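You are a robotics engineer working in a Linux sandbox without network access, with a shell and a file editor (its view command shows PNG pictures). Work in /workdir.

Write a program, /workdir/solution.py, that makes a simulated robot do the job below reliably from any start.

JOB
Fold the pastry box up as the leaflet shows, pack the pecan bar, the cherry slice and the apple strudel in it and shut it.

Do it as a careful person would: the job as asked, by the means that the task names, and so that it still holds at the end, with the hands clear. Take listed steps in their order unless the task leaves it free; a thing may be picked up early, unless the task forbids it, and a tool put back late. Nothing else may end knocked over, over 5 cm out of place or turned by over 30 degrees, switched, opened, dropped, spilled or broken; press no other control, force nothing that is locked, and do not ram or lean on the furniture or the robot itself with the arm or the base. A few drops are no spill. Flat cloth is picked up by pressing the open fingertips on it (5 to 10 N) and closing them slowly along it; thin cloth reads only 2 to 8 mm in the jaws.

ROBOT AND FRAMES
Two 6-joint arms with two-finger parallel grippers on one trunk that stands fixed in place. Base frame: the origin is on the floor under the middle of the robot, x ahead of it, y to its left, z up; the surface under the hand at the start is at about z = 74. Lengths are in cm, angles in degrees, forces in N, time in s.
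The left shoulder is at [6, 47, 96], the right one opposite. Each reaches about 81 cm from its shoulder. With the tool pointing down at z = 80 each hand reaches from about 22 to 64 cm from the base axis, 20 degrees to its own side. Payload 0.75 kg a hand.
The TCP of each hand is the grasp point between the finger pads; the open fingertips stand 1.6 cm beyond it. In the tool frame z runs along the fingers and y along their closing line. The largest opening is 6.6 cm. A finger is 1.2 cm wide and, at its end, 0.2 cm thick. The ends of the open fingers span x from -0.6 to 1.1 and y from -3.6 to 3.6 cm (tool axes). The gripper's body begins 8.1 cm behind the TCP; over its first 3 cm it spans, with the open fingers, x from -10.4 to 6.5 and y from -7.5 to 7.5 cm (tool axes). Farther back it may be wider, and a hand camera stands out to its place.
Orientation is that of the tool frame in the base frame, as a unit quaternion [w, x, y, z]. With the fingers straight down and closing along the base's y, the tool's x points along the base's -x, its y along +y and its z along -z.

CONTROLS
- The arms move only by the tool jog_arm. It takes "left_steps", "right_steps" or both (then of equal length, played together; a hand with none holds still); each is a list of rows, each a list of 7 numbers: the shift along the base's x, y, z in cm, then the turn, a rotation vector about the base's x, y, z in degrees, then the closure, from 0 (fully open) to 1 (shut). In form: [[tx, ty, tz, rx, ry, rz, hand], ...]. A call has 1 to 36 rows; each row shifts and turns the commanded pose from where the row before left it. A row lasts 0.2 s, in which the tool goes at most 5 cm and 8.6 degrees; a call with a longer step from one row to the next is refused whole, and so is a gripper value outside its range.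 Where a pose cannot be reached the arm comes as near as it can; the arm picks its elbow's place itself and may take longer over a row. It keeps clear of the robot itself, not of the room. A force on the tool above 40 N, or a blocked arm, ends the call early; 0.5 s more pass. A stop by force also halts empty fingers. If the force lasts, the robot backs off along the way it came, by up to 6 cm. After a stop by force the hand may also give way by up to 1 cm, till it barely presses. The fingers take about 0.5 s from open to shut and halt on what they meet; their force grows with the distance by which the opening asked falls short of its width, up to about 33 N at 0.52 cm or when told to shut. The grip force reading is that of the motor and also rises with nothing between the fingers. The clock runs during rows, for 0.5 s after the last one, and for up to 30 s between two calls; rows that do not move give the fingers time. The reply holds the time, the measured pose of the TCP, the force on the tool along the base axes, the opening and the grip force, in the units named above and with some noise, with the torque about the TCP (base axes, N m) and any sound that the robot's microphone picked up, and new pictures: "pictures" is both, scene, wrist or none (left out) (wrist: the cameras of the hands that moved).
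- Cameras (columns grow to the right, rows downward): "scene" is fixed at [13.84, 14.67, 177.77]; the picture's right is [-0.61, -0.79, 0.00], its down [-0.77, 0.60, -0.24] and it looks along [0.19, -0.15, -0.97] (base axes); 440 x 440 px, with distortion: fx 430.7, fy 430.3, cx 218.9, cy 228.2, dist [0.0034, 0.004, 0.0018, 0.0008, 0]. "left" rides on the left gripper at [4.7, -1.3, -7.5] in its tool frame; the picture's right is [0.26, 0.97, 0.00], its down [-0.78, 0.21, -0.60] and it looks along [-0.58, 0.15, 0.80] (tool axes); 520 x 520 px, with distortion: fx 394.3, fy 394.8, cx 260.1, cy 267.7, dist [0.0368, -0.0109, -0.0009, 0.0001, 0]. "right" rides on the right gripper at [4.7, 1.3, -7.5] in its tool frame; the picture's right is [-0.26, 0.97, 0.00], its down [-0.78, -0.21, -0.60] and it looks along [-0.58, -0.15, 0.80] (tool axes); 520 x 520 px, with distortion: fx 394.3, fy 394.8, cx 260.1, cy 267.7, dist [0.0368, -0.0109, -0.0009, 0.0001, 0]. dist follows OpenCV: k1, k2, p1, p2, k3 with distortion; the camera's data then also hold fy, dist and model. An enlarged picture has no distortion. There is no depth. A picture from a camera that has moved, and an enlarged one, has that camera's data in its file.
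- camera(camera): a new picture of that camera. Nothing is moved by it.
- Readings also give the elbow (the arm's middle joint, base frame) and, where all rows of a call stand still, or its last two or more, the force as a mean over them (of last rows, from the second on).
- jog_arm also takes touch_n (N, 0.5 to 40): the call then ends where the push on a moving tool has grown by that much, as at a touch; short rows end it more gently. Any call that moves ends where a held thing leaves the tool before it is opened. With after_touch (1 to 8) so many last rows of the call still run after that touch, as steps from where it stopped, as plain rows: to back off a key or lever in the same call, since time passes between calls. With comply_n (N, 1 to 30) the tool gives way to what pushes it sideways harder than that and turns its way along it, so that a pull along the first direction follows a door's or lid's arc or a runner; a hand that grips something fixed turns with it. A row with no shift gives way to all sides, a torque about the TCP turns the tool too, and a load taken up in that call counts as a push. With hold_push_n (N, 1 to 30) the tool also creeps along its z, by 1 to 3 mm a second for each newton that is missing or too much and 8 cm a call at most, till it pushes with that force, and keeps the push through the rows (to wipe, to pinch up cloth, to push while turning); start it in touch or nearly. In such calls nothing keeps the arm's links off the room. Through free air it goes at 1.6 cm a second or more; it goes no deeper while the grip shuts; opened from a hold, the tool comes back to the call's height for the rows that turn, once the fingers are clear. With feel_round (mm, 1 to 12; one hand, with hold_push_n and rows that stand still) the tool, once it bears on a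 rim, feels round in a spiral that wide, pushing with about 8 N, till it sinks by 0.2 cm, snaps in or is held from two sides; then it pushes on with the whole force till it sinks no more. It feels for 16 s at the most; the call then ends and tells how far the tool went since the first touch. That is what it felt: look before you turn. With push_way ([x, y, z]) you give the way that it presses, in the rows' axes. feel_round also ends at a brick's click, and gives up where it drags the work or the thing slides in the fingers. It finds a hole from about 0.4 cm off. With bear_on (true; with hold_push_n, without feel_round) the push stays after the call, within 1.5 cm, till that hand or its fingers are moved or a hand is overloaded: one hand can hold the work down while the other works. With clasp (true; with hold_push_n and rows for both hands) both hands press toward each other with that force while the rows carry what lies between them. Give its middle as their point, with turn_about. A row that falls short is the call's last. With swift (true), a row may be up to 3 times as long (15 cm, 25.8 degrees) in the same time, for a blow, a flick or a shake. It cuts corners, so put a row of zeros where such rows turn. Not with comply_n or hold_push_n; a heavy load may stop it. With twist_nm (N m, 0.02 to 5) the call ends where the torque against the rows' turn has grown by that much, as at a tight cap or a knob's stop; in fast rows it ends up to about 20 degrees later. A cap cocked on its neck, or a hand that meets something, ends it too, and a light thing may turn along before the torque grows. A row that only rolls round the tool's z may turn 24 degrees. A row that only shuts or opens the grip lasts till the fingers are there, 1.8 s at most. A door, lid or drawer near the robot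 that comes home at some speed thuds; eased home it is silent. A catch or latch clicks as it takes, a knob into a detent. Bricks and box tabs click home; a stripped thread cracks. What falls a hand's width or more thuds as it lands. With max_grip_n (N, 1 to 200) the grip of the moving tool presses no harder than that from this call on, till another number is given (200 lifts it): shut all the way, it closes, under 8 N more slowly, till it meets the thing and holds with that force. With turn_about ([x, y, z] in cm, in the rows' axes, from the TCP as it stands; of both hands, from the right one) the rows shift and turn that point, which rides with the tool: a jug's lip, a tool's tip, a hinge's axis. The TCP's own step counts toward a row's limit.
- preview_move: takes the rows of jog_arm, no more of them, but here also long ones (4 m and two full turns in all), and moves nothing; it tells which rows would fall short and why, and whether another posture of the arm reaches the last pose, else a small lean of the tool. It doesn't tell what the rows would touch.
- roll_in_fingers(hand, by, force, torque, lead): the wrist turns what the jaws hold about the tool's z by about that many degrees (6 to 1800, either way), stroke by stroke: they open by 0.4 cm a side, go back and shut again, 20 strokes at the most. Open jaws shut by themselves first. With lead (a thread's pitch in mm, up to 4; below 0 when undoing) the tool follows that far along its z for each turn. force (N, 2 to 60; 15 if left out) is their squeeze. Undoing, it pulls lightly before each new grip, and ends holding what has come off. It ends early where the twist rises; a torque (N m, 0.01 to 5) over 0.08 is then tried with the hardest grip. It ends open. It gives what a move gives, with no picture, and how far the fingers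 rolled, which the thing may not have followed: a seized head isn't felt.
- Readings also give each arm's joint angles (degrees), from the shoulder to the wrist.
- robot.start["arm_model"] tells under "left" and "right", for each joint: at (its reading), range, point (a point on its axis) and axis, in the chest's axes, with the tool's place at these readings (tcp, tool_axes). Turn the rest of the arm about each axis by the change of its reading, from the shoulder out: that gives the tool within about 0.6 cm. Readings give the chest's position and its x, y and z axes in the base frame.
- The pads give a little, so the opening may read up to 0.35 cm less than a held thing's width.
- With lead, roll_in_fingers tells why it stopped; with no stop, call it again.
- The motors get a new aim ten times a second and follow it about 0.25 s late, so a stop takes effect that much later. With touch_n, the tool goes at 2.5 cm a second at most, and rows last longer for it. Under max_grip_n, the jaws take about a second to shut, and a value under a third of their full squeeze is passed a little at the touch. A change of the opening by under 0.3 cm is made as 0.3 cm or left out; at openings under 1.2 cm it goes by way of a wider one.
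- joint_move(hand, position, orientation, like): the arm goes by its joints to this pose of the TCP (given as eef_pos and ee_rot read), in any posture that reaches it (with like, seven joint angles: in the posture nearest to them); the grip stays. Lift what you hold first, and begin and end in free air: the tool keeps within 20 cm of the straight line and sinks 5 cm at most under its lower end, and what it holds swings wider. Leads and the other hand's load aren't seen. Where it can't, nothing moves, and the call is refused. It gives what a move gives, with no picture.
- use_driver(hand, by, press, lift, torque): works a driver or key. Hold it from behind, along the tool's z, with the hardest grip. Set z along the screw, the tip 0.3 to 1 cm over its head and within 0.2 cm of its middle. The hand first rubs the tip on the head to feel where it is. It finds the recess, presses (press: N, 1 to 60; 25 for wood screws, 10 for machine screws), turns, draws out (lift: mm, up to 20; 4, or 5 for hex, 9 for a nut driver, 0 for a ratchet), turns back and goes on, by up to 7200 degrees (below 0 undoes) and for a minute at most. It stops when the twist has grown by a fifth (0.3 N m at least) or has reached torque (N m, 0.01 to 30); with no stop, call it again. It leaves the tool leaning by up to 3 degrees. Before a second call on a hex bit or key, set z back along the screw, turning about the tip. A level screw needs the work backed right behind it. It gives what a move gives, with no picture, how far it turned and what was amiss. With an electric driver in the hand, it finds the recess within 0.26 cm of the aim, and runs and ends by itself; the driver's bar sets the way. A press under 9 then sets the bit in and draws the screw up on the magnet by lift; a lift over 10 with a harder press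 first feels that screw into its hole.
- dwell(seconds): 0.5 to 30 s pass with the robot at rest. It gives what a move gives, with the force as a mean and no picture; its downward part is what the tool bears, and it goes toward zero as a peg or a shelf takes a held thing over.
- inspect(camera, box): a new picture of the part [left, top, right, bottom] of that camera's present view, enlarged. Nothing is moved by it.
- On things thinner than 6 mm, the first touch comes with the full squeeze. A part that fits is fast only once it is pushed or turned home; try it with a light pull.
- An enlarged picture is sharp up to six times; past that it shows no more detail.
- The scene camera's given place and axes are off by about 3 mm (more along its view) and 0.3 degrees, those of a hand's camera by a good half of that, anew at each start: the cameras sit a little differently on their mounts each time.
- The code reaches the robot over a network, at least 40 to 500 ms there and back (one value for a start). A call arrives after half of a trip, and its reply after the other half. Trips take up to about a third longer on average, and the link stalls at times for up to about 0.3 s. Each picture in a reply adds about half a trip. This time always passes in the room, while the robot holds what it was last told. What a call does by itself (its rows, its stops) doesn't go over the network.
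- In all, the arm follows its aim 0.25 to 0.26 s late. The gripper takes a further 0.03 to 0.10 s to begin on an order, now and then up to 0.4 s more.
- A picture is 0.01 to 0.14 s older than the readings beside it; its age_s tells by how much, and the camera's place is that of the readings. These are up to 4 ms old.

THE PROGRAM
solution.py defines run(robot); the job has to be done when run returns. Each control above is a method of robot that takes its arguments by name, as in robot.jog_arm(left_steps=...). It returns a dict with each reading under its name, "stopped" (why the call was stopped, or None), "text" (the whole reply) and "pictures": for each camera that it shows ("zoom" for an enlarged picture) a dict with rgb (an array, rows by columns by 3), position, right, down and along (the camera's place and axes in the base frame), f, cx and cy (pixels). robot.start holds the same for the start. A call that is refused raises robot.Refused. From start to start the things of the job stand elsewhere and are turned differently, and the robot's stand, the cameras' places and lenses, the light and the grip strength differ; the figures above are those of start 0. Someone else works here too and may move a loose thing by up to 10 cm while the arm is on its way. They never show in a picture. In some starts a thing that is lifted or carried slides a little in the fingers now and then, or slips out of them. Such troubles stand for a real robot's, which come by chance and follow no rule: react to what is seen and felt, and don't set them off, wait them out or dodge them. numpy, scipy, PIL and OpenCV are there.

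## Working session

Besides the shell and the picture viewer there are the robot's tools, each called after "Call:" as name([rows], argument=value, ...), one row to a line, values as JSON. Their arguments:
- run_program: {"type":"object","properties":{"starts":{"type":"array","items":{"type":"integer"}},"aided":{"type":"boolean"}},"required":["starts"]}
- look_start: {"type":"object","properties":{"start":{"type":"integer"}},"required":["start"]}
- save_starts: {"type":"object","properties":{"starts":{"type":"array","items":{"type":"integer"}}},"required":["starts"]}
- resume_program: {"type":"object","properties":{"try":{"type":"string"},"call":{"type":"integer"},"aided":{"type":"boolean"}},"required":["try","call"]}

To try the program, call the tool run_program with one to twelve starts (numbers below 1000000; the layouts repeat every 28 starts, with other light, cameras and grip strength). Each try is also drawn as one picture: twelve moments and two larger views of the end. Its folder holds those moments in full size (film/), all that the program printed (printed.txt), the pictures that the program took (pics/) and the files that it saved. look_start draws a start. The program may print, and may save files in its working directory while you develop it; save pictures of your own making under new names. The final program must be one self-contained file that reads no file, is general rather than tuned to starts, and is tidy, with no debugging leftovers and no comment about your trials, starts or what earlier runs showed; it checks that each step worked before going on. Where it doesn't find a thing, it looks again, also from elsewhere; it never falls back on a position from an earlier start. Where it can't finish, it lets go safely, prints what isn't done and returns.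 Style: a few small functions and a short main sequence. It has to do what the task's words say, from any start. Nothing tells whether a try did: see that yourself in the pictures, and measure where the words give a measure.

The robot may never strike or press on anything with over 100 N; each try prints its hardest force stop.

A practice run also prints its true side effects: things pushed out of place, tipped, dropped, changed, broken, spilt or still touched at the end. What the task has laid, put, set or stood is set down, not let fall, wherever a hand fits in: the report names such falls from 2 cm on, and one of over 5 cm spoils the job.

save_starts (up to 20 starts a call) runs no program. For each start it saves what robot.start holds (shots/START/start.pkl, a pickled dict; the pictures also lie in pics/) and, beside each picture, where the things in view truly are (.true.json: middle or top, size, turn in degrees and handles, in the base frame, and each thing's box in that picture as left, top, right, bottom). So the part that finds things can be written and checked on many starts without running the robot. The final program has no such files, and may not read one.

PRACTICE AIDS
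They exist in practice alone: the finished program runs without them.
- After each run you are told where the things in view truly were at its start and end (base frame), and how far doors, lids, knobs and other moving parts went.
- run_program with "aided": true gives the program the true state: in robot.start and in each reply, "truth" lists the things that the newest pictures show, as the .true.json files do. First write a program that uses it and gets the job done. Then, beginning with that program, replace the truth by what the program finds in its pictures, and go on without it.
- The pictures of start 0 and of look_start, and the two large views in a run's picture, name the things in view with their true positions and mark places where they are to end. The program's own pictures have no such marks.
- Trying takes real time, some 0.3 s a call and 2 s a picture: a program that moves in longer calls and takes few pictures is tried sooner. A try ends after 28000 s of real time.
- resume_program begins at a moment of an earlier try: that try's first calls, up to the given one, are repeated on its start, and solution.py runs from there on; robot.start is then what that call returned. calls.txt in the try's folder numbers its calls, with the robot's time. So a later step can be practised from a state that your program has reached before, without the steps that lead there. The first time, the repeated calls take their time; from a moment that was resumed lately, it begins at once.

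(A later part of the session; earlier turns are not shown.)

```bash
cd /workdir; awk '/==== placed/,/TROUBLE 537/' runs/098_start75/log.txt | cut -c1-165 | head -110
```

```text
==== placed call 363 t=675.1 front=38.9 inner=21.1 left=76.5 LFE=92.7 LBE=93.0 right=75.4 RFE=93.4 RBE=93.6 @38.9,13.6,0
364l -0.2,5.6,10.5 e-0.1,-0.3,1.0 F8,-4,-4 w6.60/0   
365l 0.1,6.1,9.5 e0.1,0.1,0.1 F7,-4,-3 w6.60/0   
366l 0.0,6.1,8.3 e0.0,0.1,-0.1 F0,-0,2 w6.60/0   
367l -0.0,6.1,8.1 e-0.0,0.1,-0.2 F-0,0,3 w0.20/0   
368l -0.0,6.3,1.2 e-0.0,0.3,-0.1 F-4,2,5 w0.20/0   
369l 0.0,5.9,1.3 e0.0,-0.1,-0.0 F-3,3,3 w0.20/0   
370l 0.1,5.9,0.4 e0.1,-0.1,0.1 F-4,4,6 w0.20/0   
371l 0.1,5.8,0.3 e0.2,-0.2,-0.1 F-6,4,21 w0.15/0   
372r -4.2,-15.3,18.1 e-0.1,0.1,-0.2 F-8,-12,-4 w6.58/0   
373   look30 q=0.49 197 [181, 196, 197, 197] step [-0.  -0.1 -0.1  0.   0.2 -0. ] err [-0.4 -0.1  0.2] front=36±1(39) top=2±4(1) inner=23±5(21)
374r 3.0,-19.0,9.5 e-0.0,0.2,-0.0 F3,4,1 w6.58/0   
375r 3.0,-19.1,7.8 e0.0,0.1,-0.1 F1,1,4 w6.58/0   
376r 3.1,-19.2,7.6 e0.1,-0.0,-0.3 F-1,-2,1 w4.97/0   
377r 3.1,-18.4,4.2 e0.1,-0.1,-0.1 F-5,-5,4 w4.97/0   
378r 3.5,-8.4,6.3 e0.5,-0.1,0.4 F-6,-11,5 w4.75/1  front=93.3 top=9.5 inner=37.2 LFE=103.7 RFE=102.5 
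379r 3.5,-7.9,4.7 e0.4,0.1,0.4 F-6,-10,17 w4.80/2  front=93.0 top=13.9 inner=65.7 LFE=102.1 right=76.4 RFE=101.5 
380r 3.5,-7.9,4.4 e0.4,0.1,0.1 F-5,-7,18 w4.85/3  top=13.2 inner=73.4 left=77.6 right=77.6 RFE=101.9 
381r 3.4,-7.9,4.2 e0.4,0.1,-0.1 F-2,-1,18 w4.85/4  inner=77.1 left=78.5 right=78.5 
382r 3.4,-7.9,4.1 e0.4,0.0,-0.2 F-2,-0,19 w4.88/4  inner=80.0 left=79.3 right=79.2 
383r 3.4,-8.0,4.0 e0.4,0.0,-0.4 F1,3,20 w4.88/4  top=12.7 inner=83.7 left=80.2 LFE=101.5 right=80.2 RFE=101.3 
384r 3.4,-8.1,3.8 e0.4,-0.1,-0.5 F1,4,20 w4.90/5  front=91.8 top=12.1 inner=88.1 left=81.2 LFE=100.7 right=81.2 RFE=100.4 
385r 3.4,-8.2,3.6 e0.4,-0.2,-0.8 F-4,-1,22 w4.90/5  front=91.5 top=10.5 inner=95.1 left=82.4 LFE=99.1 right=82.3 RFE=98.8 
386r 3.4,-8.9,1.9 e0.4,-0.9,-2.4 F3,8,13 w4.90/5  front=89.6 top=24.2 inner=119.3 left=85.2 LFE=89.5 right=85.2 RFE=89.5 
387r 3.1,-8.0,1.8 e0.2,-0.1,-0.7 F-4,-7,5 w3.55/1  top=25.5 inner=120.4 left=85.9 right=85.9 
388r 2.6,-8.3,0.8 e-0.4,0.2,-0.7 F0,-1,-0 w1.52/3  front=90.4 top=49.7 inner=121.0 left=87.4 LFE=89.9 right=87.4 RFE=89.9 stopped in row 12 (right hand): the held th
389l 0.2,5.6,0.3 e-0.0,-0.0,-0.1 F1,-2,13 w0.10/0  top=51.4 inner=120.5 
390r 2.6,-8.5,0.7 e0.0,-0.2,-0.1 F-4,-7,1 w0.85/33  top=57.7 inner=121.5 
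391l 0.3,5.6,0.3 e0.1,0.0,-0.0 F-1,1,2 w0.17/0  top=58.3 inner=121.0 
392l 0.1,5.8,7.0 e-0.1,0.2,-0.3 F0,-1,-6 w0.20/0  top=60.2 inner=119.3 z74.4 tilt2 
394l -8.6,-2.3,11.1 e4.4,4.0,-2.0 F-1,0,-1 w0.20/0  top=60.9 inner=118.6 z74.6 tilt2  left hand out of reach, approached as far as the arm can: row 36 (row 36: the a
   room left hand would fall short: row 1, 2, 3, 4, 5 (row 1: the arm would meet the other arm; short by 2.0 cm and 6.0 degrees; no clear posture reaches the 
   room left hand would fall short: row 1, 2, 3, 4 (row 1: the arm would meet the other arm; short by 2.7 cm and 8.0 degrees; no clear posture reaches the las
   room left hand would fall short: row 1, 2, 3, 4, 5, 6 (row 1: the arm would meet the other arm; short by 2.7 cm and 7.0 degrees; another posture of the arm
   room left hand would fall short: row 1, 2, 3, 4 (row 1: the arm would meet the other arm; short by 2.7 cm and 6.0 degrees; another posture of the arm reach
   room left hand would fall short: row 1, 2, 3, 4 (row 1: the arm would meet the other arm; short by 2.6 cm and 8.0 degrees; another posture of the arm reach
   room left hand would fall short: row 1, 2, 3, 4 (row 1: the arm would meet the other arm; short by 2.6 cm and 8.0 degrees; another posture of the arm reach
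   room left hand would fall short: row 1, 2, 3, 4, 5 (row 1: the arm would meet the other arm; short by 2.0 cm and 7.0 degrees; no clear posture reaches the 
402r 2.8,-8.5,0.8 e0.2,-0.2,0.1 F3,4,1 w0.88/9  top=60.6 z74.6 tilt2 
403l -8.6,-2.3,11.1 e-1.7,5.8,5.2 F0,0,-1 w0.20/0   z74.6 tilt2  left hand out of reach, approached as far as the arm can: row 1 (row 1: the arm would meet the other
405l -8.5,-2.4,11.2 e-1.6,5.7,6.4 F-1,-1,3 w0.20/0   z74.5 tilt2  left hand out of reach, approached as far as the arm can: row 1 (row 1: the arm would meet the othe
406l -8.5,-2.2,10.9 e-0.0,0.2,-0.2 F0,-1,3 w0.20/0   z74.5 tilt2 
407l -8.8,-2.1,10.4 e-0.3,0.3,-0.8 F1,-1,3 w0.20/0   z74.5 tilt2 
408l -8.8,-2.0,10.3 e-0.3,0.3,-0.9 F0,-1,3 w0.20/0   z74.5 tilt2 
409l -8.9,-2.0,10.3 e-0.4,0.3,-0.9 F0,-1,4 w0.20/0   z74.5 tilt2 
410l -8.9,-1.9,10.2 e-0.4,0.4,-1.0 F1,-1,4 w0.20/0   z74.5 tilt2 
411l -9.0,-1.8,10.1 e-0.5,0.5,-1.1 F0,1,3 w0.20/0   z74.5 tilt2 
412l -9.0,-1.8,10.0 e-0.5,0.5,-1.1 F0,-1,3 w0.20/0   z74.5 tilt2 
413l -9.0,-1.8,10.0 e-0.5,0.6,-1.2 F-0,-0,2 w0.20/0   z74.4 tilt2 
414l -9.0,-1.8,10.0 e-0.5,0.6,-1.2 F-1,0,3 w0.20/0   z74.4 tilt2 
415l -8.7,-2.1,10.3 e-0.2,0.3,-0.9 F-0,2,-3 w0.20/0   z74.4 tilt2  left hand out of reach, approached as far as the arm can: row 5 (row 5: the arm would meet the oth
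416l -8.6,-2.4,13.0 e0.1,-0.3,0.2 F1,-1,-6 w0.20/0   z74.4 tilt2 
417l -8.2,-3.1,12.2 e-1.5,5.3,6.2 F-0,-0,3 w0.20/0   z74.4 tilt2  left hand out of reach, approached as far as the arm can: row 2 (row 2: the arm would meet the othe
419l -8.1,-3.2,12.1 e-1.4,5.2,7.3 F1,-1,3 w0.20/0   z74.4 tilt2  left hand out of reach, approached as far as the arm can: row 3 (row 3: the arm would meet the other
420l -8.1,-3.2,12.0 e-0.0,0.0,-0.0 F-0,-1,3 w0.20/0   z74.4 tilt2 
421l -8.2,-3.2,12.0 e-0.0,0.0,-0.1 F-0,1,4 w0.20/0   z74.4 tilt2 
422l -8.2,-3.2,11.9 e-0.0,0.0,-0.1 F0,-1,3 w0.20/0   z74.4 tilt1 
423l -8.2,-3.2,11.9 e-0.0,0.1,-0.1 F0,2,3 w0.20/0   z74.4 tilt1 
424l -8.2,-3.2,11.9 e-0.0,0.1,-0.2 F0,1,3 w0.20/0   z74.4 tilt1 
425l -8.2,-3.1,11.9 e-0.1,0.1,-0.2 F1,0,2 w0.20/0   z74.4 tilt1 
426l -8.2,-3.1,11.8 e-0.1,0.1,-0.2 F0,0,2 w0.20/0   z74.4 tilt1 
427l -8.2,-3.1,11.8 e-0.1,0.1,-0.2 F-1,1,1 w0.20/0   z74.4 tilt1 
428l -8.2,-3.1,11.8 e-0.1,0.1,-0.3 F-0,2,2 w0.20/0   z74.4 tilt1 
429l -7.0,-4.7,14.5 e1.0,-1.4,2.4 F1,-2,-5 w0.20/0   z74.4 tilt1 
430l -6.8,-5.2,17.8 e1.3,-1.9,3.2 F1,-1,-5 w0.20/0   z74.4 tilt1 
431l -5.6,-8.0,12.8 e0.7,-0.0,6.6 F0,1,3 w0.20/0   z74.4 tilt1  left hand out of reach, approached as far as the arm can: row 7 (row 7: the arm would meet the other 
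433l -5.6,-8.0,12.7 e0.7,-0.0,7.7 F-0,-2,3 w0.20/0   z74.4 tilt1  left hand out of reach, approached as far as the arm can: row 3 (row 3: the arm would meet the othe
434l -5.6,-8.0,12.7 e-0.0,0.0,-0.0 F-0,-1,4 w0.20/0   z74.4 tilt1 
435l -5.6,-8.0,12.6 e-0.0,0.1,-0.1 F-1,-1,3 w0.20/0   z74.4 tilt1 
436l -5.6,-8.0,12.6 e-0.0,0.1,-0.1 F-0,0,2 w0.20/0   z74.4 tilt1  left hand out of reach, approached as far as the arm can: row 3 (row 3: the arm would meet the othe
437l -5.6,-8.0,12.6 e-0.0,0.0,-0.0 F-1,-0,3 w0.20/0   z74.3 tilt1 
438l -5.8,-7.9,14.3 e-0.2,0.1,-0.8 F1,-1,-6 w0.20/0   z74.3 tilt1 
439l -5.8,-7.8,12.7 e0.5,0.5,6.5 F-1,-0,3 w0.20/0   z74.3 tilt1  left hand out of reach, approached as far as the arm can: row 3 (row 3: the arm would meet the other
441l -5.8,-7.8,12.6 e0.5,0.5,7.5 F1,-0,4 w0.20/0   z74.3 tilt1  left hand out of reach, approached as far as the arm can: row 2 (row 2: the arm would meet the other 
442l -5.8,-7.8,12.5 e-0.0,0.0,-0.0 F1,0,4 w0.20/0   z74.3 tilt1 
443l -5.8,-7.8,12.5 e-0.0,0.0,-0.1 F0,0,4 w0.20/0   z74.3 tilt1 
444l -5.8,-7.8,12.5 e-0.0,0.0,-0.1 F-0,1,3 w0.20/0   z74.3 tilt1  left hand out of reach, approached as far as the arm can: row 1 (row 1: the arm would meet the othe
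445l -5.8,-7.8,12.5 e-0.0,0.0,-0.0 F-0,1,2 w0.20/0   z74.3 tilt1 
446l -6.0,-7.6,14.1 e-0.2,0.2,-0.8 F0,-1,-7 w0.20/0   z74.3 tilt1 
447l -6.1,-7.8,12.6 e0.2,1.1,6.3 F1,-0,3 w0.20/0   z74.3 tilt1  left hand out of reach, approached as far as the arm can: row 3 (row 3: the arm would meet the other 
449l -6.0,-7.9,12.5 e0.3,1.0,7.5 F0,-0,3 w0.20/0   z74.3 tilt1  left hand out of reach, approached as far as the arm can: row 2 (row 2: the arm would meet the other 
450l -6.0,-7.8,12.4 e-0.0,0.0,-0.0 F-1,-0,3 w0.20/0   z74.3 tilt1 
451l -6.0,-7.8,12.4 e-0.0,0.0,-0.1 F0,0,3 w0.20/0   z74.3 tilt1 
452l -6.0,-7.8,12.4 e-0.0,0.0,-0.1 F-1,1,3 w0.20/0   z74.3 tilt1  left hand out of reach, approached as far as the arm can: row 1 (row 1: the arm would meet the othe
453l -6.0,-7.8,12.4 e0.0,0.0,-0.0 F-0,-1,3 w0.20/0   z74.3 tilt1 
454l -6.2,-7.6,14.1 e-0.1,0.2,-0.8 F0,0,-6 w0.20/0   z74.3 tilt1 
455l -5.2,-9.0,10.6 e1.0,-1.2,4.3 F-2,2,2 w0.20/0  top=60.8 inner=118.7 @39.5,13.3,0 stopped in row 10 (left hand): the force on the tool passed its limit at 40 N (t
457l -5.1,-9.3,10.4 e1.1,-1.5,5.3 F-1,0,3 w0.20/0   stopped in row 17 (left hand): the force on the tool passed its limit at 40 N (the reading the right forearm lean
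458l -5.1,-9.2,10.4 e-0.0,0.0,-0.0 F0,-1,3 w0.20/0    the right forearm leant on something, up to 6 N hardest press of base, trunk or arm so far: 33 N
459l -5.4,-8.6,9.2 e-0.3,0.6,-1.2 F-0,-1,3 w0.20/0    hardest press of base, trunk or arm so far: 33 N
460l -6.0,-8.2,7.9 e-0.9,1.0,-2.4 F-1,-1,6 w0.23/1    hardest press of base, trunk or arm so far: 33 N
461l -6.2,-7.1,6.2 e-1.1,2.0,-4.1 F0,0,4 w0.20/0    hardest press of base, trunk or arm so far: 33 N
462l -6.3,-7.0,6.0 e-1.1,2.2,-4.3 F-0,-1,4 w0.20/0    hardest press of base, trunk or arm so far: 33 N
463l -6.3,-6.8,5.7 e-1.2,2.3,-4.6 F-2,-0,4 w0.20/0    hardest press of base, trunk or arm so far: 33 N
464l -6.4,-6.8,5.7 e-1.2,2.3,-4.6 F-0,1,3 w0.20/0    hardest press of base, trunk or arm so far: 33 N
465l -6.3,-6.8,5.7 e-1.2,2.3,-4.6 F-1,-0,2 w0.20/0    hardest press of base, trunk or arm so far: 33 N
466l -6.4,-6.8,5.7 e-1.2,2.4,-4.7 F-0,1,3 w0.20/0    hardest press of base, trunk or arm so far: 33 N
467l -5.4,-8.8,9.2 e-0.3,0.4,-1.2 F-0,-1,-6 w0.20/0    hardest press of base, trunk or arm so far: 33 N
468l -5.3,-9.2,12.6 e-0.2,0.0,-0.3 F1,-2,-5 w0.20/0    hardest press of base, trunk or arm so far: 33 N
469l -12.0,-6.6,15.6 e-0.1,0.0,-0.3 F2,-9,-2 w0.20/0    hardest press of base, trunk or arm so far: 33 N
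471l -2.8,3.5,10.6 e-2.6,-2.7,1.2 F7,-7,-3 w0.20/0    hardest press of base, trunk or arm so far: 33 N
472l 0.0,6.0,9.6 e0.0,-0.0,0.2 F6,-3,-2 w0.20/0    hardest press of base, trunk or arm so far: 33 N
473l 0.0,6.0,8.3 e0.0,-0.0,0.0 F1,-0,3 w0.20/0    hardest press of base, trunk or arm so far: 33 N
474l -0.0,6.0,8.2 e-0.0,0.0,-0.1 F1,0,4 w0.20/0    hardest press of base, trunk or arm so far: 33 N
475l -0.1,6.1,1.1 e-0.1,0.1,-0.2 F-5,3,4 w0.20/0  LBE=93.2  hardest press of base, trunk or arm so far: 33 N
476l 0.1,6.0,0.4 e0.1,0.0,0.1 F-5,4,7 w0.20/0    hardest press of base, trunk or arm so far: 33 N
477l 0.2,5.9,0.3 e0.2,-0.1,-0.0 F-2,1,18 w0.12/0    hardest press of base, trunk or arm so far: 33 N
478r 2.9,-14.0,6.6 e-0.1,-0.1,-0.3 F8,10,-5 w4.90/0  front=52.9 top=32.4 inner=67.8 left=76.5 LFE=87.1 right=75.5 RFE=87.5  hardest press of base, trunk or arm so fa
479r 2.9,-14.0,6.6 e-0.1,-0.1,-0.3 F7,9,-4 w4.90/0    hardest press of base, trunk or arm so far: 33 N
480r 2.9,-14.1,12.6 e-0.1,-0.2,-0.4 F0,0,-6 w4.90/0    hardest press of base, trunk or arm so far: 33 N
```

```bash
cd /workdir/dev; wc -l src/*; cat src/10_geo.py src/20_vis.py
```

```text
  123 src/10_geo.py
  317 src/20_vis.py
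   55 src/25_pastry.py
  263 src/30_arm.py
  209 src/40_fold.py
  145 src/50_crease.py
  196 src/60_walls.py
  111 src/70_pack.py
  114 src/75_lid.py
  148 src/78_main.py
   75 src/90_dev.py
 1756 total
"""Folds the pastry box, packs the three pastries in it and shuts it.

Lengths are in cm and angles in degrees. The box's own frame has its origin under the middle of
the base, X across the box, Y toward the lid and Z up.
"""
import contextlib
import copy
import re

import cv2
import numpy as np
from scipy.spatial.transform import Rotation
import pickle, time, traceback  #dev
np.set_printoptions(precision=2, suppress=True, linewidth=200)  #dev
LOG = open('log.txt', 'w')  #dev
def log(*a): print(*a, file=LOG, flush=True)  #dev

TABLE = 74.0
UP = np.array([0.0, 0.0, 1.0])


class Trouble(Exception):
    """A step did not work."""


# ---------------------------------------------------------------- geometry and the arms' joints
def rv(v):
    angle = np.linalg.norm(v) * np.pi / 180
    if angle < 1e-12:
        return np.eye(3)
    x, y, z = unit(v)
    cross = np.array([[0, -z, y], [z, 0, -x], [-y, x, 0]])
    return np.eye(3) + np.sin(angle) * cross + (1 - np.cos(angle)) * cross @ cross


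def rvec(R):
    return Rotation.from_matrix(R).as_rotvec(degrees=True)


def Ry(a):
    return rv([0, a, 0])


def Rz(a):
    return rv([0, 0, a])


def sind(a):
    return np.sin(np.radians(a))


def cosd(a):
    return np.cos(np.radians(a))


def atand(y, x):
    return np.degrees(np.arctan2(y, x))


def unit(v):
    return np.asarray(v, float) / np.linalg.norm(v)


def frame(z, y):
    """The tool's axes with the fingers along z and the closing line as near to y as can be."""
    z = unit(z)
    y = unit(y - z * (z @ y))
    return np.column_stack([np.cross(y, z), y, z])


SHOULDER = {'left': np.array([6, 47, 96.0]), 'right': np.array([6, -47, 96.0])}
SENSE = {'left': np.array([-1, 1, 1, -1, 1, -1]), 'right': np.ones(6)}
UPPER_ARM, CRANK, FOREARM, WRIST = np.hypot(30, 6), atand(6, 30), 30.0, 20.0
LIMITS = np.array([[-175, 175], [-104, 70], [CRANK + 6, 178], [-175, 175], [4, 126], [-175, 175]])


def chain(hand, q):
    """Elbow, wrist, TCP and tool axes at these joint angles."""
    q = q * SENSE[hand]
    elbow = SHOULDER[hand] + UPPER_ARM * (Rz(q[0]) @ Ry(q[1] + CRANK))[:, 2]
    forearm = Rz(q[0]) @ Ry(q[1] + q[2])
    wrist = elbow + FOREARM * forearm[:, 2]
    R = forearm @ Rz(q[3]) @ Ry(q[4]) @ Rz(q[5])
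    return elbow, wrist, wrist + WRIST * R[:, 2], R


def fk(hand, q):
    return chain(hand, q)[2:]


def ik(hand, p, R):
    """Joint angles for a pose; beyond reach, those of the stretched arm."""
    d = p - WRIST * R[:, 2] - SHOULDER[hand]
    bend = np.degrees(np.arccos(np.clip((d @ d - UPPER_ARM ** 2 - FOREARM ** 2) / (2 * UPPER_ARM * FOREARM), -1, 1)))
    lean = atand(np.hypot(d[0], d[1]), d[2]) - atand(FOREARM * sind(bend), UPPER_ARM + FOREARM * cosd(bend))
    swing = atand(d[1], d[0])
    W = (Rz(swing) @ Ry(lean + bend)).T @ R
    return SENSE[hand] * [swing, lean - CRANK, bend + CRANK, atand(W[1, 2], W[0, 2]),
                          atand(np.hypot(W[0, 2], W[1, 2]), W[2, 2]), atand(W[2, 1], -W[2, 0])]


def leeway(q):
    """Degrees to the nearest joint limit, an almost straight elbow counting for less; below 0 is out of reach."""
    return min((q - LIMITS[:, 0]).min(), (LIMITS[:, 1] - q).min(), ((q[2] - CRANK) ** 2 - 36) / 60)


def jacobian(hand, q):
    """Turn and shift of the tool for one degree of each joint."""
    p, R = fk(hand, q)
    moved = [fk(hand, q + 0.01 * e) for e in np.eye(6)]
    return 100 * np.array([[*rvec(R2 @ R.T), *(p2 - p)] for p2, R2 in moved]).T


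def fingertip(side=0, opening=0.0):
    """The inner edge of a fingertip (side 1 or -1), or the point between both, in the tool frame."""
    return np.array([0.42, side * opening / 2, 1.6])


def put(point, place, R):
    """The pose, with axes R, that has the given point of the tool at the given place."""
    return np.asarray(place, float) - R @ point, R


# ---------------------------------------------------------------- the box and how it is seen
THICK = 0.3


def symmetric(half):
    return half + [(-x, y) for x, y in half[::-1]]


def box_panels():
    """name: (parent, point on its crease, crease axis, outline), all on the flat blank."""
    tab = [(2.9, -18.4), (3.1, -18.7), (6.15, -18.7), (6.35, -18.4)]
    panels = {
        'base': (None, (0, 0), (1, 0), symmetric([(8.4, -8.9), (8.4, 8.9)])),
        'front': ('base', (0, -8.9), (-1, 0), symmetric([(8.55, -13.4), (8.55, -8.9)])),
        'top': ('front', (0, -13.4), (-1, 0), symmetric([(8.15, -14.1), (8.15, -13.4)])),
        'inner': ('top', (0, -14.1), (-1, 0), symmetric(tab + [(7.85, -18.4), (8.1, -14.1)])),
        'back': ('base', (0, 8.9), (1, 0), symmetric([(8.4, 8.9), (8.4, 13.4)])),
        'lid': ('back', (0, 13.4), (1, 0), symmetric([(7.95, 13.4), (7.95, 30.2)])),
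        'flap': ('lid', (0, 30.2), (1, 0), symmetric([(7.5, 30.2), (6.3, 33.9)]))}
    wing = [(7.95, 14.05), (8.7, 14.2), (9.9, 14.8), (10.85, 15.7), (11.45, 16.85), (11.65, 18.1),
            (11.65, 28.1), (7.95, 29.5)]
    for s, name in ((-1, 'left'), (1, 'right')):
        def flip(points):
            return [(s * x, y) for x, y in points][::s]
        panels[name] = ('base', (s * 8.4, 0), (0, -s),
                        flip([(8.4, -8.6), (12.9, -8.6), (12.9, 8.6), (8.4, 8.6)]))
        panels[name + ' front ear'] = (name, (0, -8.6), (-1, 0), flip(
            [(8.73, -14.4), (11.72, -14.4), (12.72, -12.4), (12.72, -8.6), (8.73, -8.6)]))
        panels[name + ' back ear'] = (name, (0, 8.6), (1, 0), flip(
            [(8.73, 8.6), (12.72, 8.6), (12.72, 11.8), (11.72, 13.8), (8.73, 13.8)]))
        panels[name + ' wing'] = ('lid', (s * 7.95, 0), (0, -s), flip(wing))
    return panels


PANELS = box_panels()
NAMES = list(PANELS)
CREASES = NAMES[1:]
SLOTS = [[(x0, -8.45), (x0, -8.0), (x1, -8.0), (x1, -8.45)] for x0, x1 in ((-6.45, -2.8), (2.8, 6.45))]


def chart_cells(points):
    return (np.asarray(points)[..., :2] + (14, 20)) * 40


def draw_chart():
    chart = np.full((2240, 1120), 255, np.uint8)
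    for i, name in enumerate(NAMES):
        cv2.fillPoly(chart, [np.int32(chart_cells(PANELS[name][3]))], i)
    return chart


CHART = draw_chart()


def panel_at(points):
    cell = np.clip(np.nan_to_num(chart_cells(points)), 0, (1119, 2239)).astype(int)
    return CHART[cell[..., 1], cell[..., 0]]


def rim_samples(step=0.25):
    """Points along all rims: panel, place, outward normal, panel on the other side (or 255)."""
    rows = []
    for i, outline in [(i, PANELS[n][3]) for i, n in enumerate(NAMES)] + [(0, s) for s in SLOTS]:
        outline = np.array(outline, float)
        for a, b in zip(outline, np.roll(outline, -1, 0)):
            n = max(1, int(np.linalg.norm(b - a) / step))
            out = unit([b[1] - a[1], a[0] - b[0]])
            for t in (np.arange(n) + 0.5) / n:
                p = a + t * (b - a)
                other = panel_at(p + 0.08 * out)
                rows.append([i, *p, *out, 255 if other == i else other])
    rows = np.array(rows)
    return rows[:, 0].astype(int), rows[:, 1:3], rows[:, 3:5], rows[:, 5].astype(int)


RIM_PANEL, RIM_POINT, RIM_OUT, RIM_OTHER = rim_samples()


def descends(name, ancestor):
    return name is not None and (name == ancestor or descends(PANELS[name][0], ancestor))


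class Box:
    """Pose of the box and the angles of its creases."""

    def __init__(self, p, R, angles=None):
        self.p, self.R = np.array(p, float), np.array(R, float)
        self.angles = dict(angles or {n: 0.0 for n in NAMES})

    def bent(self, angles):
        return Box(self.p, self.R, {**self.angles, **angles})

    def yaw(self):
        return atand(self.R[1, 0], self.R[0, 0])

    def frames(self):
        """name: (rotation, shift) that takes a point of the flat blank to where it is now."""
        out = {}
        for name, (parent, point, axis, _) in PANELS.items():
            R, p = out[parent] if parent else (self.R, self.p)
            turn, pivot = rv(np.array([*axis, 0]) * self.angles[name]), np.array([*point, THICK / 2])
            out[name] = (R @ turn, p + R @ (pivot - turn @ pivot))
        return out

    def point(self, xyz, name='base'):
        R, p = self.frames()[name]
        return np.asarray(xyz, float) @ R.T + p

    def stepped(self, step, centre):
        """Moved by step: turn about centre (3), shift (3), then each crease."""
        turn = rv(step[:3])
        box = Box(centre + turn @ (self.p - centre) + step[3:6], turn @ self.R, self.angles)
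        for name, change in zip(CREASES, step[6:]):
            box.angles[name] += change
        return box

    def edges(self, eye):
        """The edges seen from eye: points, directions, weights, panels."""
        frames = self.frames()
        R = np.array([frames[n][0] for n in NAMES])
        p = np.array([frames[n][1] for n in NAMES])
        local_eye = np.einsum('kji,kj->ki', R, eye - p)
        view = local_eye[RIM_PANEL]
        rim_seen = ((view[:, :2] - RIM_POINT) * RIM_OUT).sum(1) > 0
        bend = np.array([self.angles[n] for n in NAMES])[np.maximum(RIM_PANEL, RIM_OTHER % 255)]
        crease = RIM_OTHER != 255
        points, weights, index = [], [], []
        for z, face_seen in ((THICK, view[:, 2] > THICK), (0.0, view[:, 2] < 0)):
            weight = np.where(face_seen != rim_seen, 1.0, 0.5 * face_seen)
            weight = np.where(crease, 0.4 * face_seen * (bend > 30), weight)
            inset = crease * (z / 2) * np.tan(np.radians(np.clip(bend, 0, 110) / 2))
            keep = np.flatnonzero(weight > 0)
            points.append(np.column_stack([RIM_POINT - inset[:, None] * RIM_OUT, np.full(len(bend), z)])[keep])
            weights.append(weight[keep])
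            index.append(keep)
        points, weights, index = map(np.concatenate, (points, weights, index))
        panel = RIM_PANEL[index]
        along = np.column_stack([-RIM_OUT[index, 1], RIM_OUT[index, 0], 0 * index])
        points = np.einsum('nij,nj->ni', R[panel], points) + p[panel]
        along = np.einsum('nij,nj->ni', R[panel], along)
        seen = np.ones(len(points), bool)
        for k in range(len(NAMES)):
            local = (points - p[k]) @ R[k]
            face = THICK if local_eye[k, 2] > THICK / 2 else 0.0
            t = (face - local[:, 2]) / (local_eye[k, 2] - local[:, 2] + 1e-9)
            hit = local + t[:, None] * (local_eye[k] - local)
            seen &= ~((t > 0.004) & (t < 1) & (panel_at(hit) == k) & (panel != k))
        return points[seen], along[seen], weights[seen], panel[seen]

    def motions(self, points, panel, centre):
        """How the points move with each entry of a step."""
        rad, frames = np.pi / 180, self.frames()
        columns = [rad * np.cross(e, points - centre) for e in np.eye(3)]
        columns += [np.tile(e, (len(points), 1)) for e in np.eye(3)]
        for name in CREASES:
            _, point, axis, _ = PANELS[name]
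            R, p = frames[name]
            carried = np.array([descends(n, name) for n in NAMES])[panel]
            columns.append(rad * carried[:, None] * np.cross(R @ [*axis, 0], points - R @ [*point, THICK / 2] - p))
        return np.stack(columns, -1)


def finger_corners(side, opening):
    return np.array([(x, side * (opening / 2 + y), z) for z, xs, ys in
                     ((1.6, (-0.07, 0.9), (0, 0.2)), (-6.2, (-1.7, 2.5), (0, 3.5))) for x in xs for y in ys])


class View:
    """An undistorted picture with its camera, and maps of how edge-like each pixel is.

    What lies behind the hidden things, each given by its corners, is left out."""
    TURNS = 12

    def __init__(self, picture, eye, axes, hidden):
        self.eye, self.axes = eye, axes
        self.f = np.array([picture['f'], picture.get('fy', picture['f'])])
        self.c = np.array([picture['cx'], picture['cy']])
        K = np.array([[self.f[0], 0, self.c[0]], [0, self.f[1], self.c[1]], [0, 0, 1]])
        dist = np.array(picture.get('dist', np.zeros(5)), float)
        self.rgb = cv2.undistort(np.ascontiguousarray(picture['rgb'], np.uint8), K, dist)
        self.size = np.array(self.rgb.shape[1::-1])
        self.clear = np.zeros(self.rgb.shape[:2], np.uint8)
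        self.clear[8:-8, 6:-6] = 1
        for corners in hidden:
            mask = cv2.fillConvexPoly(np.zeros_like(self.clear), cv2.convexHull(np.int32(self.pixels(corners))), 1)
            self.clear[cv2.dilate(mask, np.ones((23, 23))) > 0] = 0
        self.tensor = self.edge_tensor()
        self.maps = {}

    def pixels(self, points):
        q = (np.asarray(points, float) - self.eye) @ self.axes
        return q[..., :2] / np.maximum(q[..., 2:], 0.3) * self.f + self.c

    def edge_tensor(self):
        log = np.log(cv2.GaussianBlur(np.float32(self.rgb), (0, 0), 0.9) + 12)
        r, g, b = cv2.split(log)
        xx = yy = xy = 0
        for channel in ((r + g + b) / 3, 3.5 * (r - g), 1.5 * (g - b)):
            dx, dy = (cv2.Sobel(channel, cv2.CV_32F, i, 1 - i, scale=1 / 8) for i in (1, 0))
            xx, yy, xy = xx + dx * dx, yy + dy * dy, xy + dx * dy
        return np.dstack([xx - yy, 2 * xy, xx + yy]) * self.clear[..., None]

    def edge_maps(self, blur):
        """For each direction of an edge's normal, how near each pixel is to such an edge (0 to 1)."""
        if blur not in self.maps:
            shrink = max(1, blur // 2)
            maps = []
            for a in np.arange(self.TURNS) * 2 * np.pi / self.TURNS:
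                m = self.tensor @ np.float32([np.cos(a), np.sin(a), -0.4]) / 0.6
                m = np.maximum(m, 0) / (self.tensor[..., 2] + 0.035 ** 2)
                m = cv2.dilate(cv2.blur(m, (3, 3)), np.ones((shrink + 1 - shrink % 2,) * 2))[::shrink, ::shrink]
                maps.append(cv2.GaussianBlur(m, (0, 0), 0.6 * blur / shrink))
            maps = np.array(maps)
            maps[:, [0, -1]] = maps[:, :, [0, -1]] = 0
            self.maps[blur] = maps, shrink
        return self.maps[blur]

    def linearised(self, box, centre, margin=0):
        """Pixels of the box's edges, their normals, weights and how they move with a step."""
        points, along, weight, panel = box.edges(self.eye)
        uv = self.pixels(points)
        keep = ((points - self.eye) @ self.axes[:, 2] > 2) & (uv > -margin).all(1) & (uv < self.size + margin).all(1)
        if not margin:
            cell = np.clip(uv, 0, self.size - 1).astype(int)
            keep &= self.clear[cell[:, 1], cell[:, 0]] > 0
        points, along, weight, panel, uv = (a[keep] for a in (points, along, weight, panel, uv))
        q = (points - self.eye) @ self.axes
        project = (self.axes.T[None, :2] - (q[:, :2] / q[:, 2:])[..., None] * self.axes[:, 2]) \
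            * (self.f / q[:, 2:])[..., None]
        tangent = np.einsum('nij,nj->ni', project, along)
        length = np.linalg.norm(tangent, axis=1) + 1e-9
        normal = np.column_stack([-tangent[:, 1], tangent[:, 0]]) / length[:, None]
        return uv, normal, weight * np.sqrt(length / 25), project @ box.motions(points, panel, centre)


def search(view, box, centre, prior, blurs, rng):
    """The step, drawn from ever narrower clouds, that lays the box's edges best on the picture's."""
    mean, cov, stiffness = np.zeros(len(prior)), prior, np.linalg.inv(prior)
    for blur in blurs:
        uv, normal, weight, moves = view.linearised(box.stepped(mean, centre), centre, 4 * blur)
        if len(uv) < 10:
            break
        pick = rng.permutation(len(uv))[:260]
        weight = weight[pick] * len(uv) / len(pick)
        maps, shrink = view.edge_maps(blur)
        turn = np.round(atand(normal[pick, 1], normal[pick, 0]) / 180 * View.TURNS).astype(int) % View.TURNS
        base, flat = mean, np.float32(moves[pick].transpose(2, 1, 0).reshape(len(mean), -1))
        for count in (2500, 800, 800):
            steps = rng.multivariate_normal(mean, cov, count, method='cholesky')
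            cell = ((np.float32(steps - base) @ flat).reshape(count, 2, -1) + np.float32(uv[pick].T)) / shrink + 0.5
            u, v = (np.clip(cell[:, i], 0, maps.shape[2 - i] - 1).astype(np.int32) for i in (0, 1))
            score = maps[turn, v, u] @ weight - 0.7 * ((steps @ stiffness) * steps).sum(1)
            best = steps[np.argsort(-score)[:40]]
            mean, cov = best.mean(0), 0.9 * np.cov(best.T) + 0.25 * cov
    return mean


def polish(view, box, centre, prior, step):
    """Least squares on the nearest edges: the step, its covariance, and the points' support and weight."""
    stiffness = np.linalg.inv(prior)
    for reach in (7, 5, 4, 3, 3):
        uv, normal, weight, moves = view.linearised(box.stepped(step, centre), centre)
        if len(uv) < 10:
            return step, prior, 0 * weight, weight
        offsets = np.arange(-reach, reach + 0.1, 0.5)
        at = np.float32(uv[:, None] + offsets[:, None] * normal[:, None])
        tensor = cv2.remap(view.tensor, at[..., 0], at[..., 1], cv2.INTER_LINEAR)
        nx, ny = normal.T
        power = np.einsum('nkc,cn->nk', tensor, [nx * nx - ny * ny, 2 * nx * ny, 0 * nx - 0.4]).clip(0) / 0.6
        peak = np.zeros_like(power, bool)
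        peak[:, 1:-1] = (power[:, 1:-1] >= power[:, :-2]) & (power[:, 1:-1] > power[:, 2:])
        strength = peak * power / (tensor[..., 2] + 0.025 ** 2) * np.exp(-2 * (offsets / reach) ** 2)
        miss, support = offsets[strength.argmax(1)], strength.max(1)
        J, w = np.einsum('ni,nip->np', normal, moves), 0.1 * weight * support
        H = (J.T * w) @ J + stiffness
        step = step + np.linalg.solve(H, J.T @ (w * miss) - stiffness @ step)
    return step, np.linalg.inv(H), support, weight


def fit(view, box, centre, prior, tries=3):
    """A score, the step from this box to the one in the picture, its covariance, and the share of edges found."""
    rng, found = np.random.default_rng(0), []
    for attempt in range(tries + 1):
        step = np.zeros(len(prior))
        if attempt:
            step = search(view, box, centre, prior, (16, 8, 4, 2)[(attempt - 1) % 3:], rng)
        step, cov, support, weight = polish(view, box, centre, prior, step)
        backward = max(0, -4 - min(box.stepped(step, centre).angles.values()))
        score = (support - 0.1) @ weight - 0.7 * step @ np.linalg.solve(prior, step) - 6 * backward
        found.append((score, step, cov, support @ weight / (weight.sum() + 10)))
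    view.scores = [round(f[0]) for f in found]  #dev
    return max(found, key=lambda f: f[0])


def candidates(view, box, reach, turn, count=6):
    """The likeliest places of the box within reach and turn of the given one."""
    maps, shrink = view.edge_maps(16)
    maps = maps - 0.8 * maps.mean(0)
    ticks = np.arange(-reach, reach + 0.1, 1.2)
    shifts = np.array([(x, y, 0) for x in ticks for y in ticks])
    found = []
    for yaw in np.arange(-turn, turn + 0.1, 4):
        turned = Box(box.p, Rz(yaw) @ box.R, box.angles)
        points, along, weight, _ = (a[::7] for a in turned.edges(view.eye))
        uv = view.pixels(points + shifts[:, None])
        tangent = view.pixels(points + 0.1 * along + shifts[:, None]) - uv
        way = np.round(atand(tangent[..., 0], -tangent[..., 1]) / 180 * View.TURNS).astype(int) % View.TURNS
        u, v = (np.clip(uv[..., i] / shrink + 0.5, 0, maps.shape[2 - i] - 1).astype(int) for i in (0, 1))
        score = maps[way, v, u] @ weight
        found += [(score[i], yaw, shifts[i]) for i in np.argsort(-score)[:12]]
    best = []
    for _, yaw, shift in sorted(found, key=lambda f: -f[0]):
        if len(best) < count and all(np.linalg.norm(shift - s) + abs(yaw - y) / 3 > 4 for y, s in best):
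            best.append((yaw, shift))
    return [Box(box.p + shift, Rz(yaw) @ box.R, box.angles) for yaw, shift in best]
```

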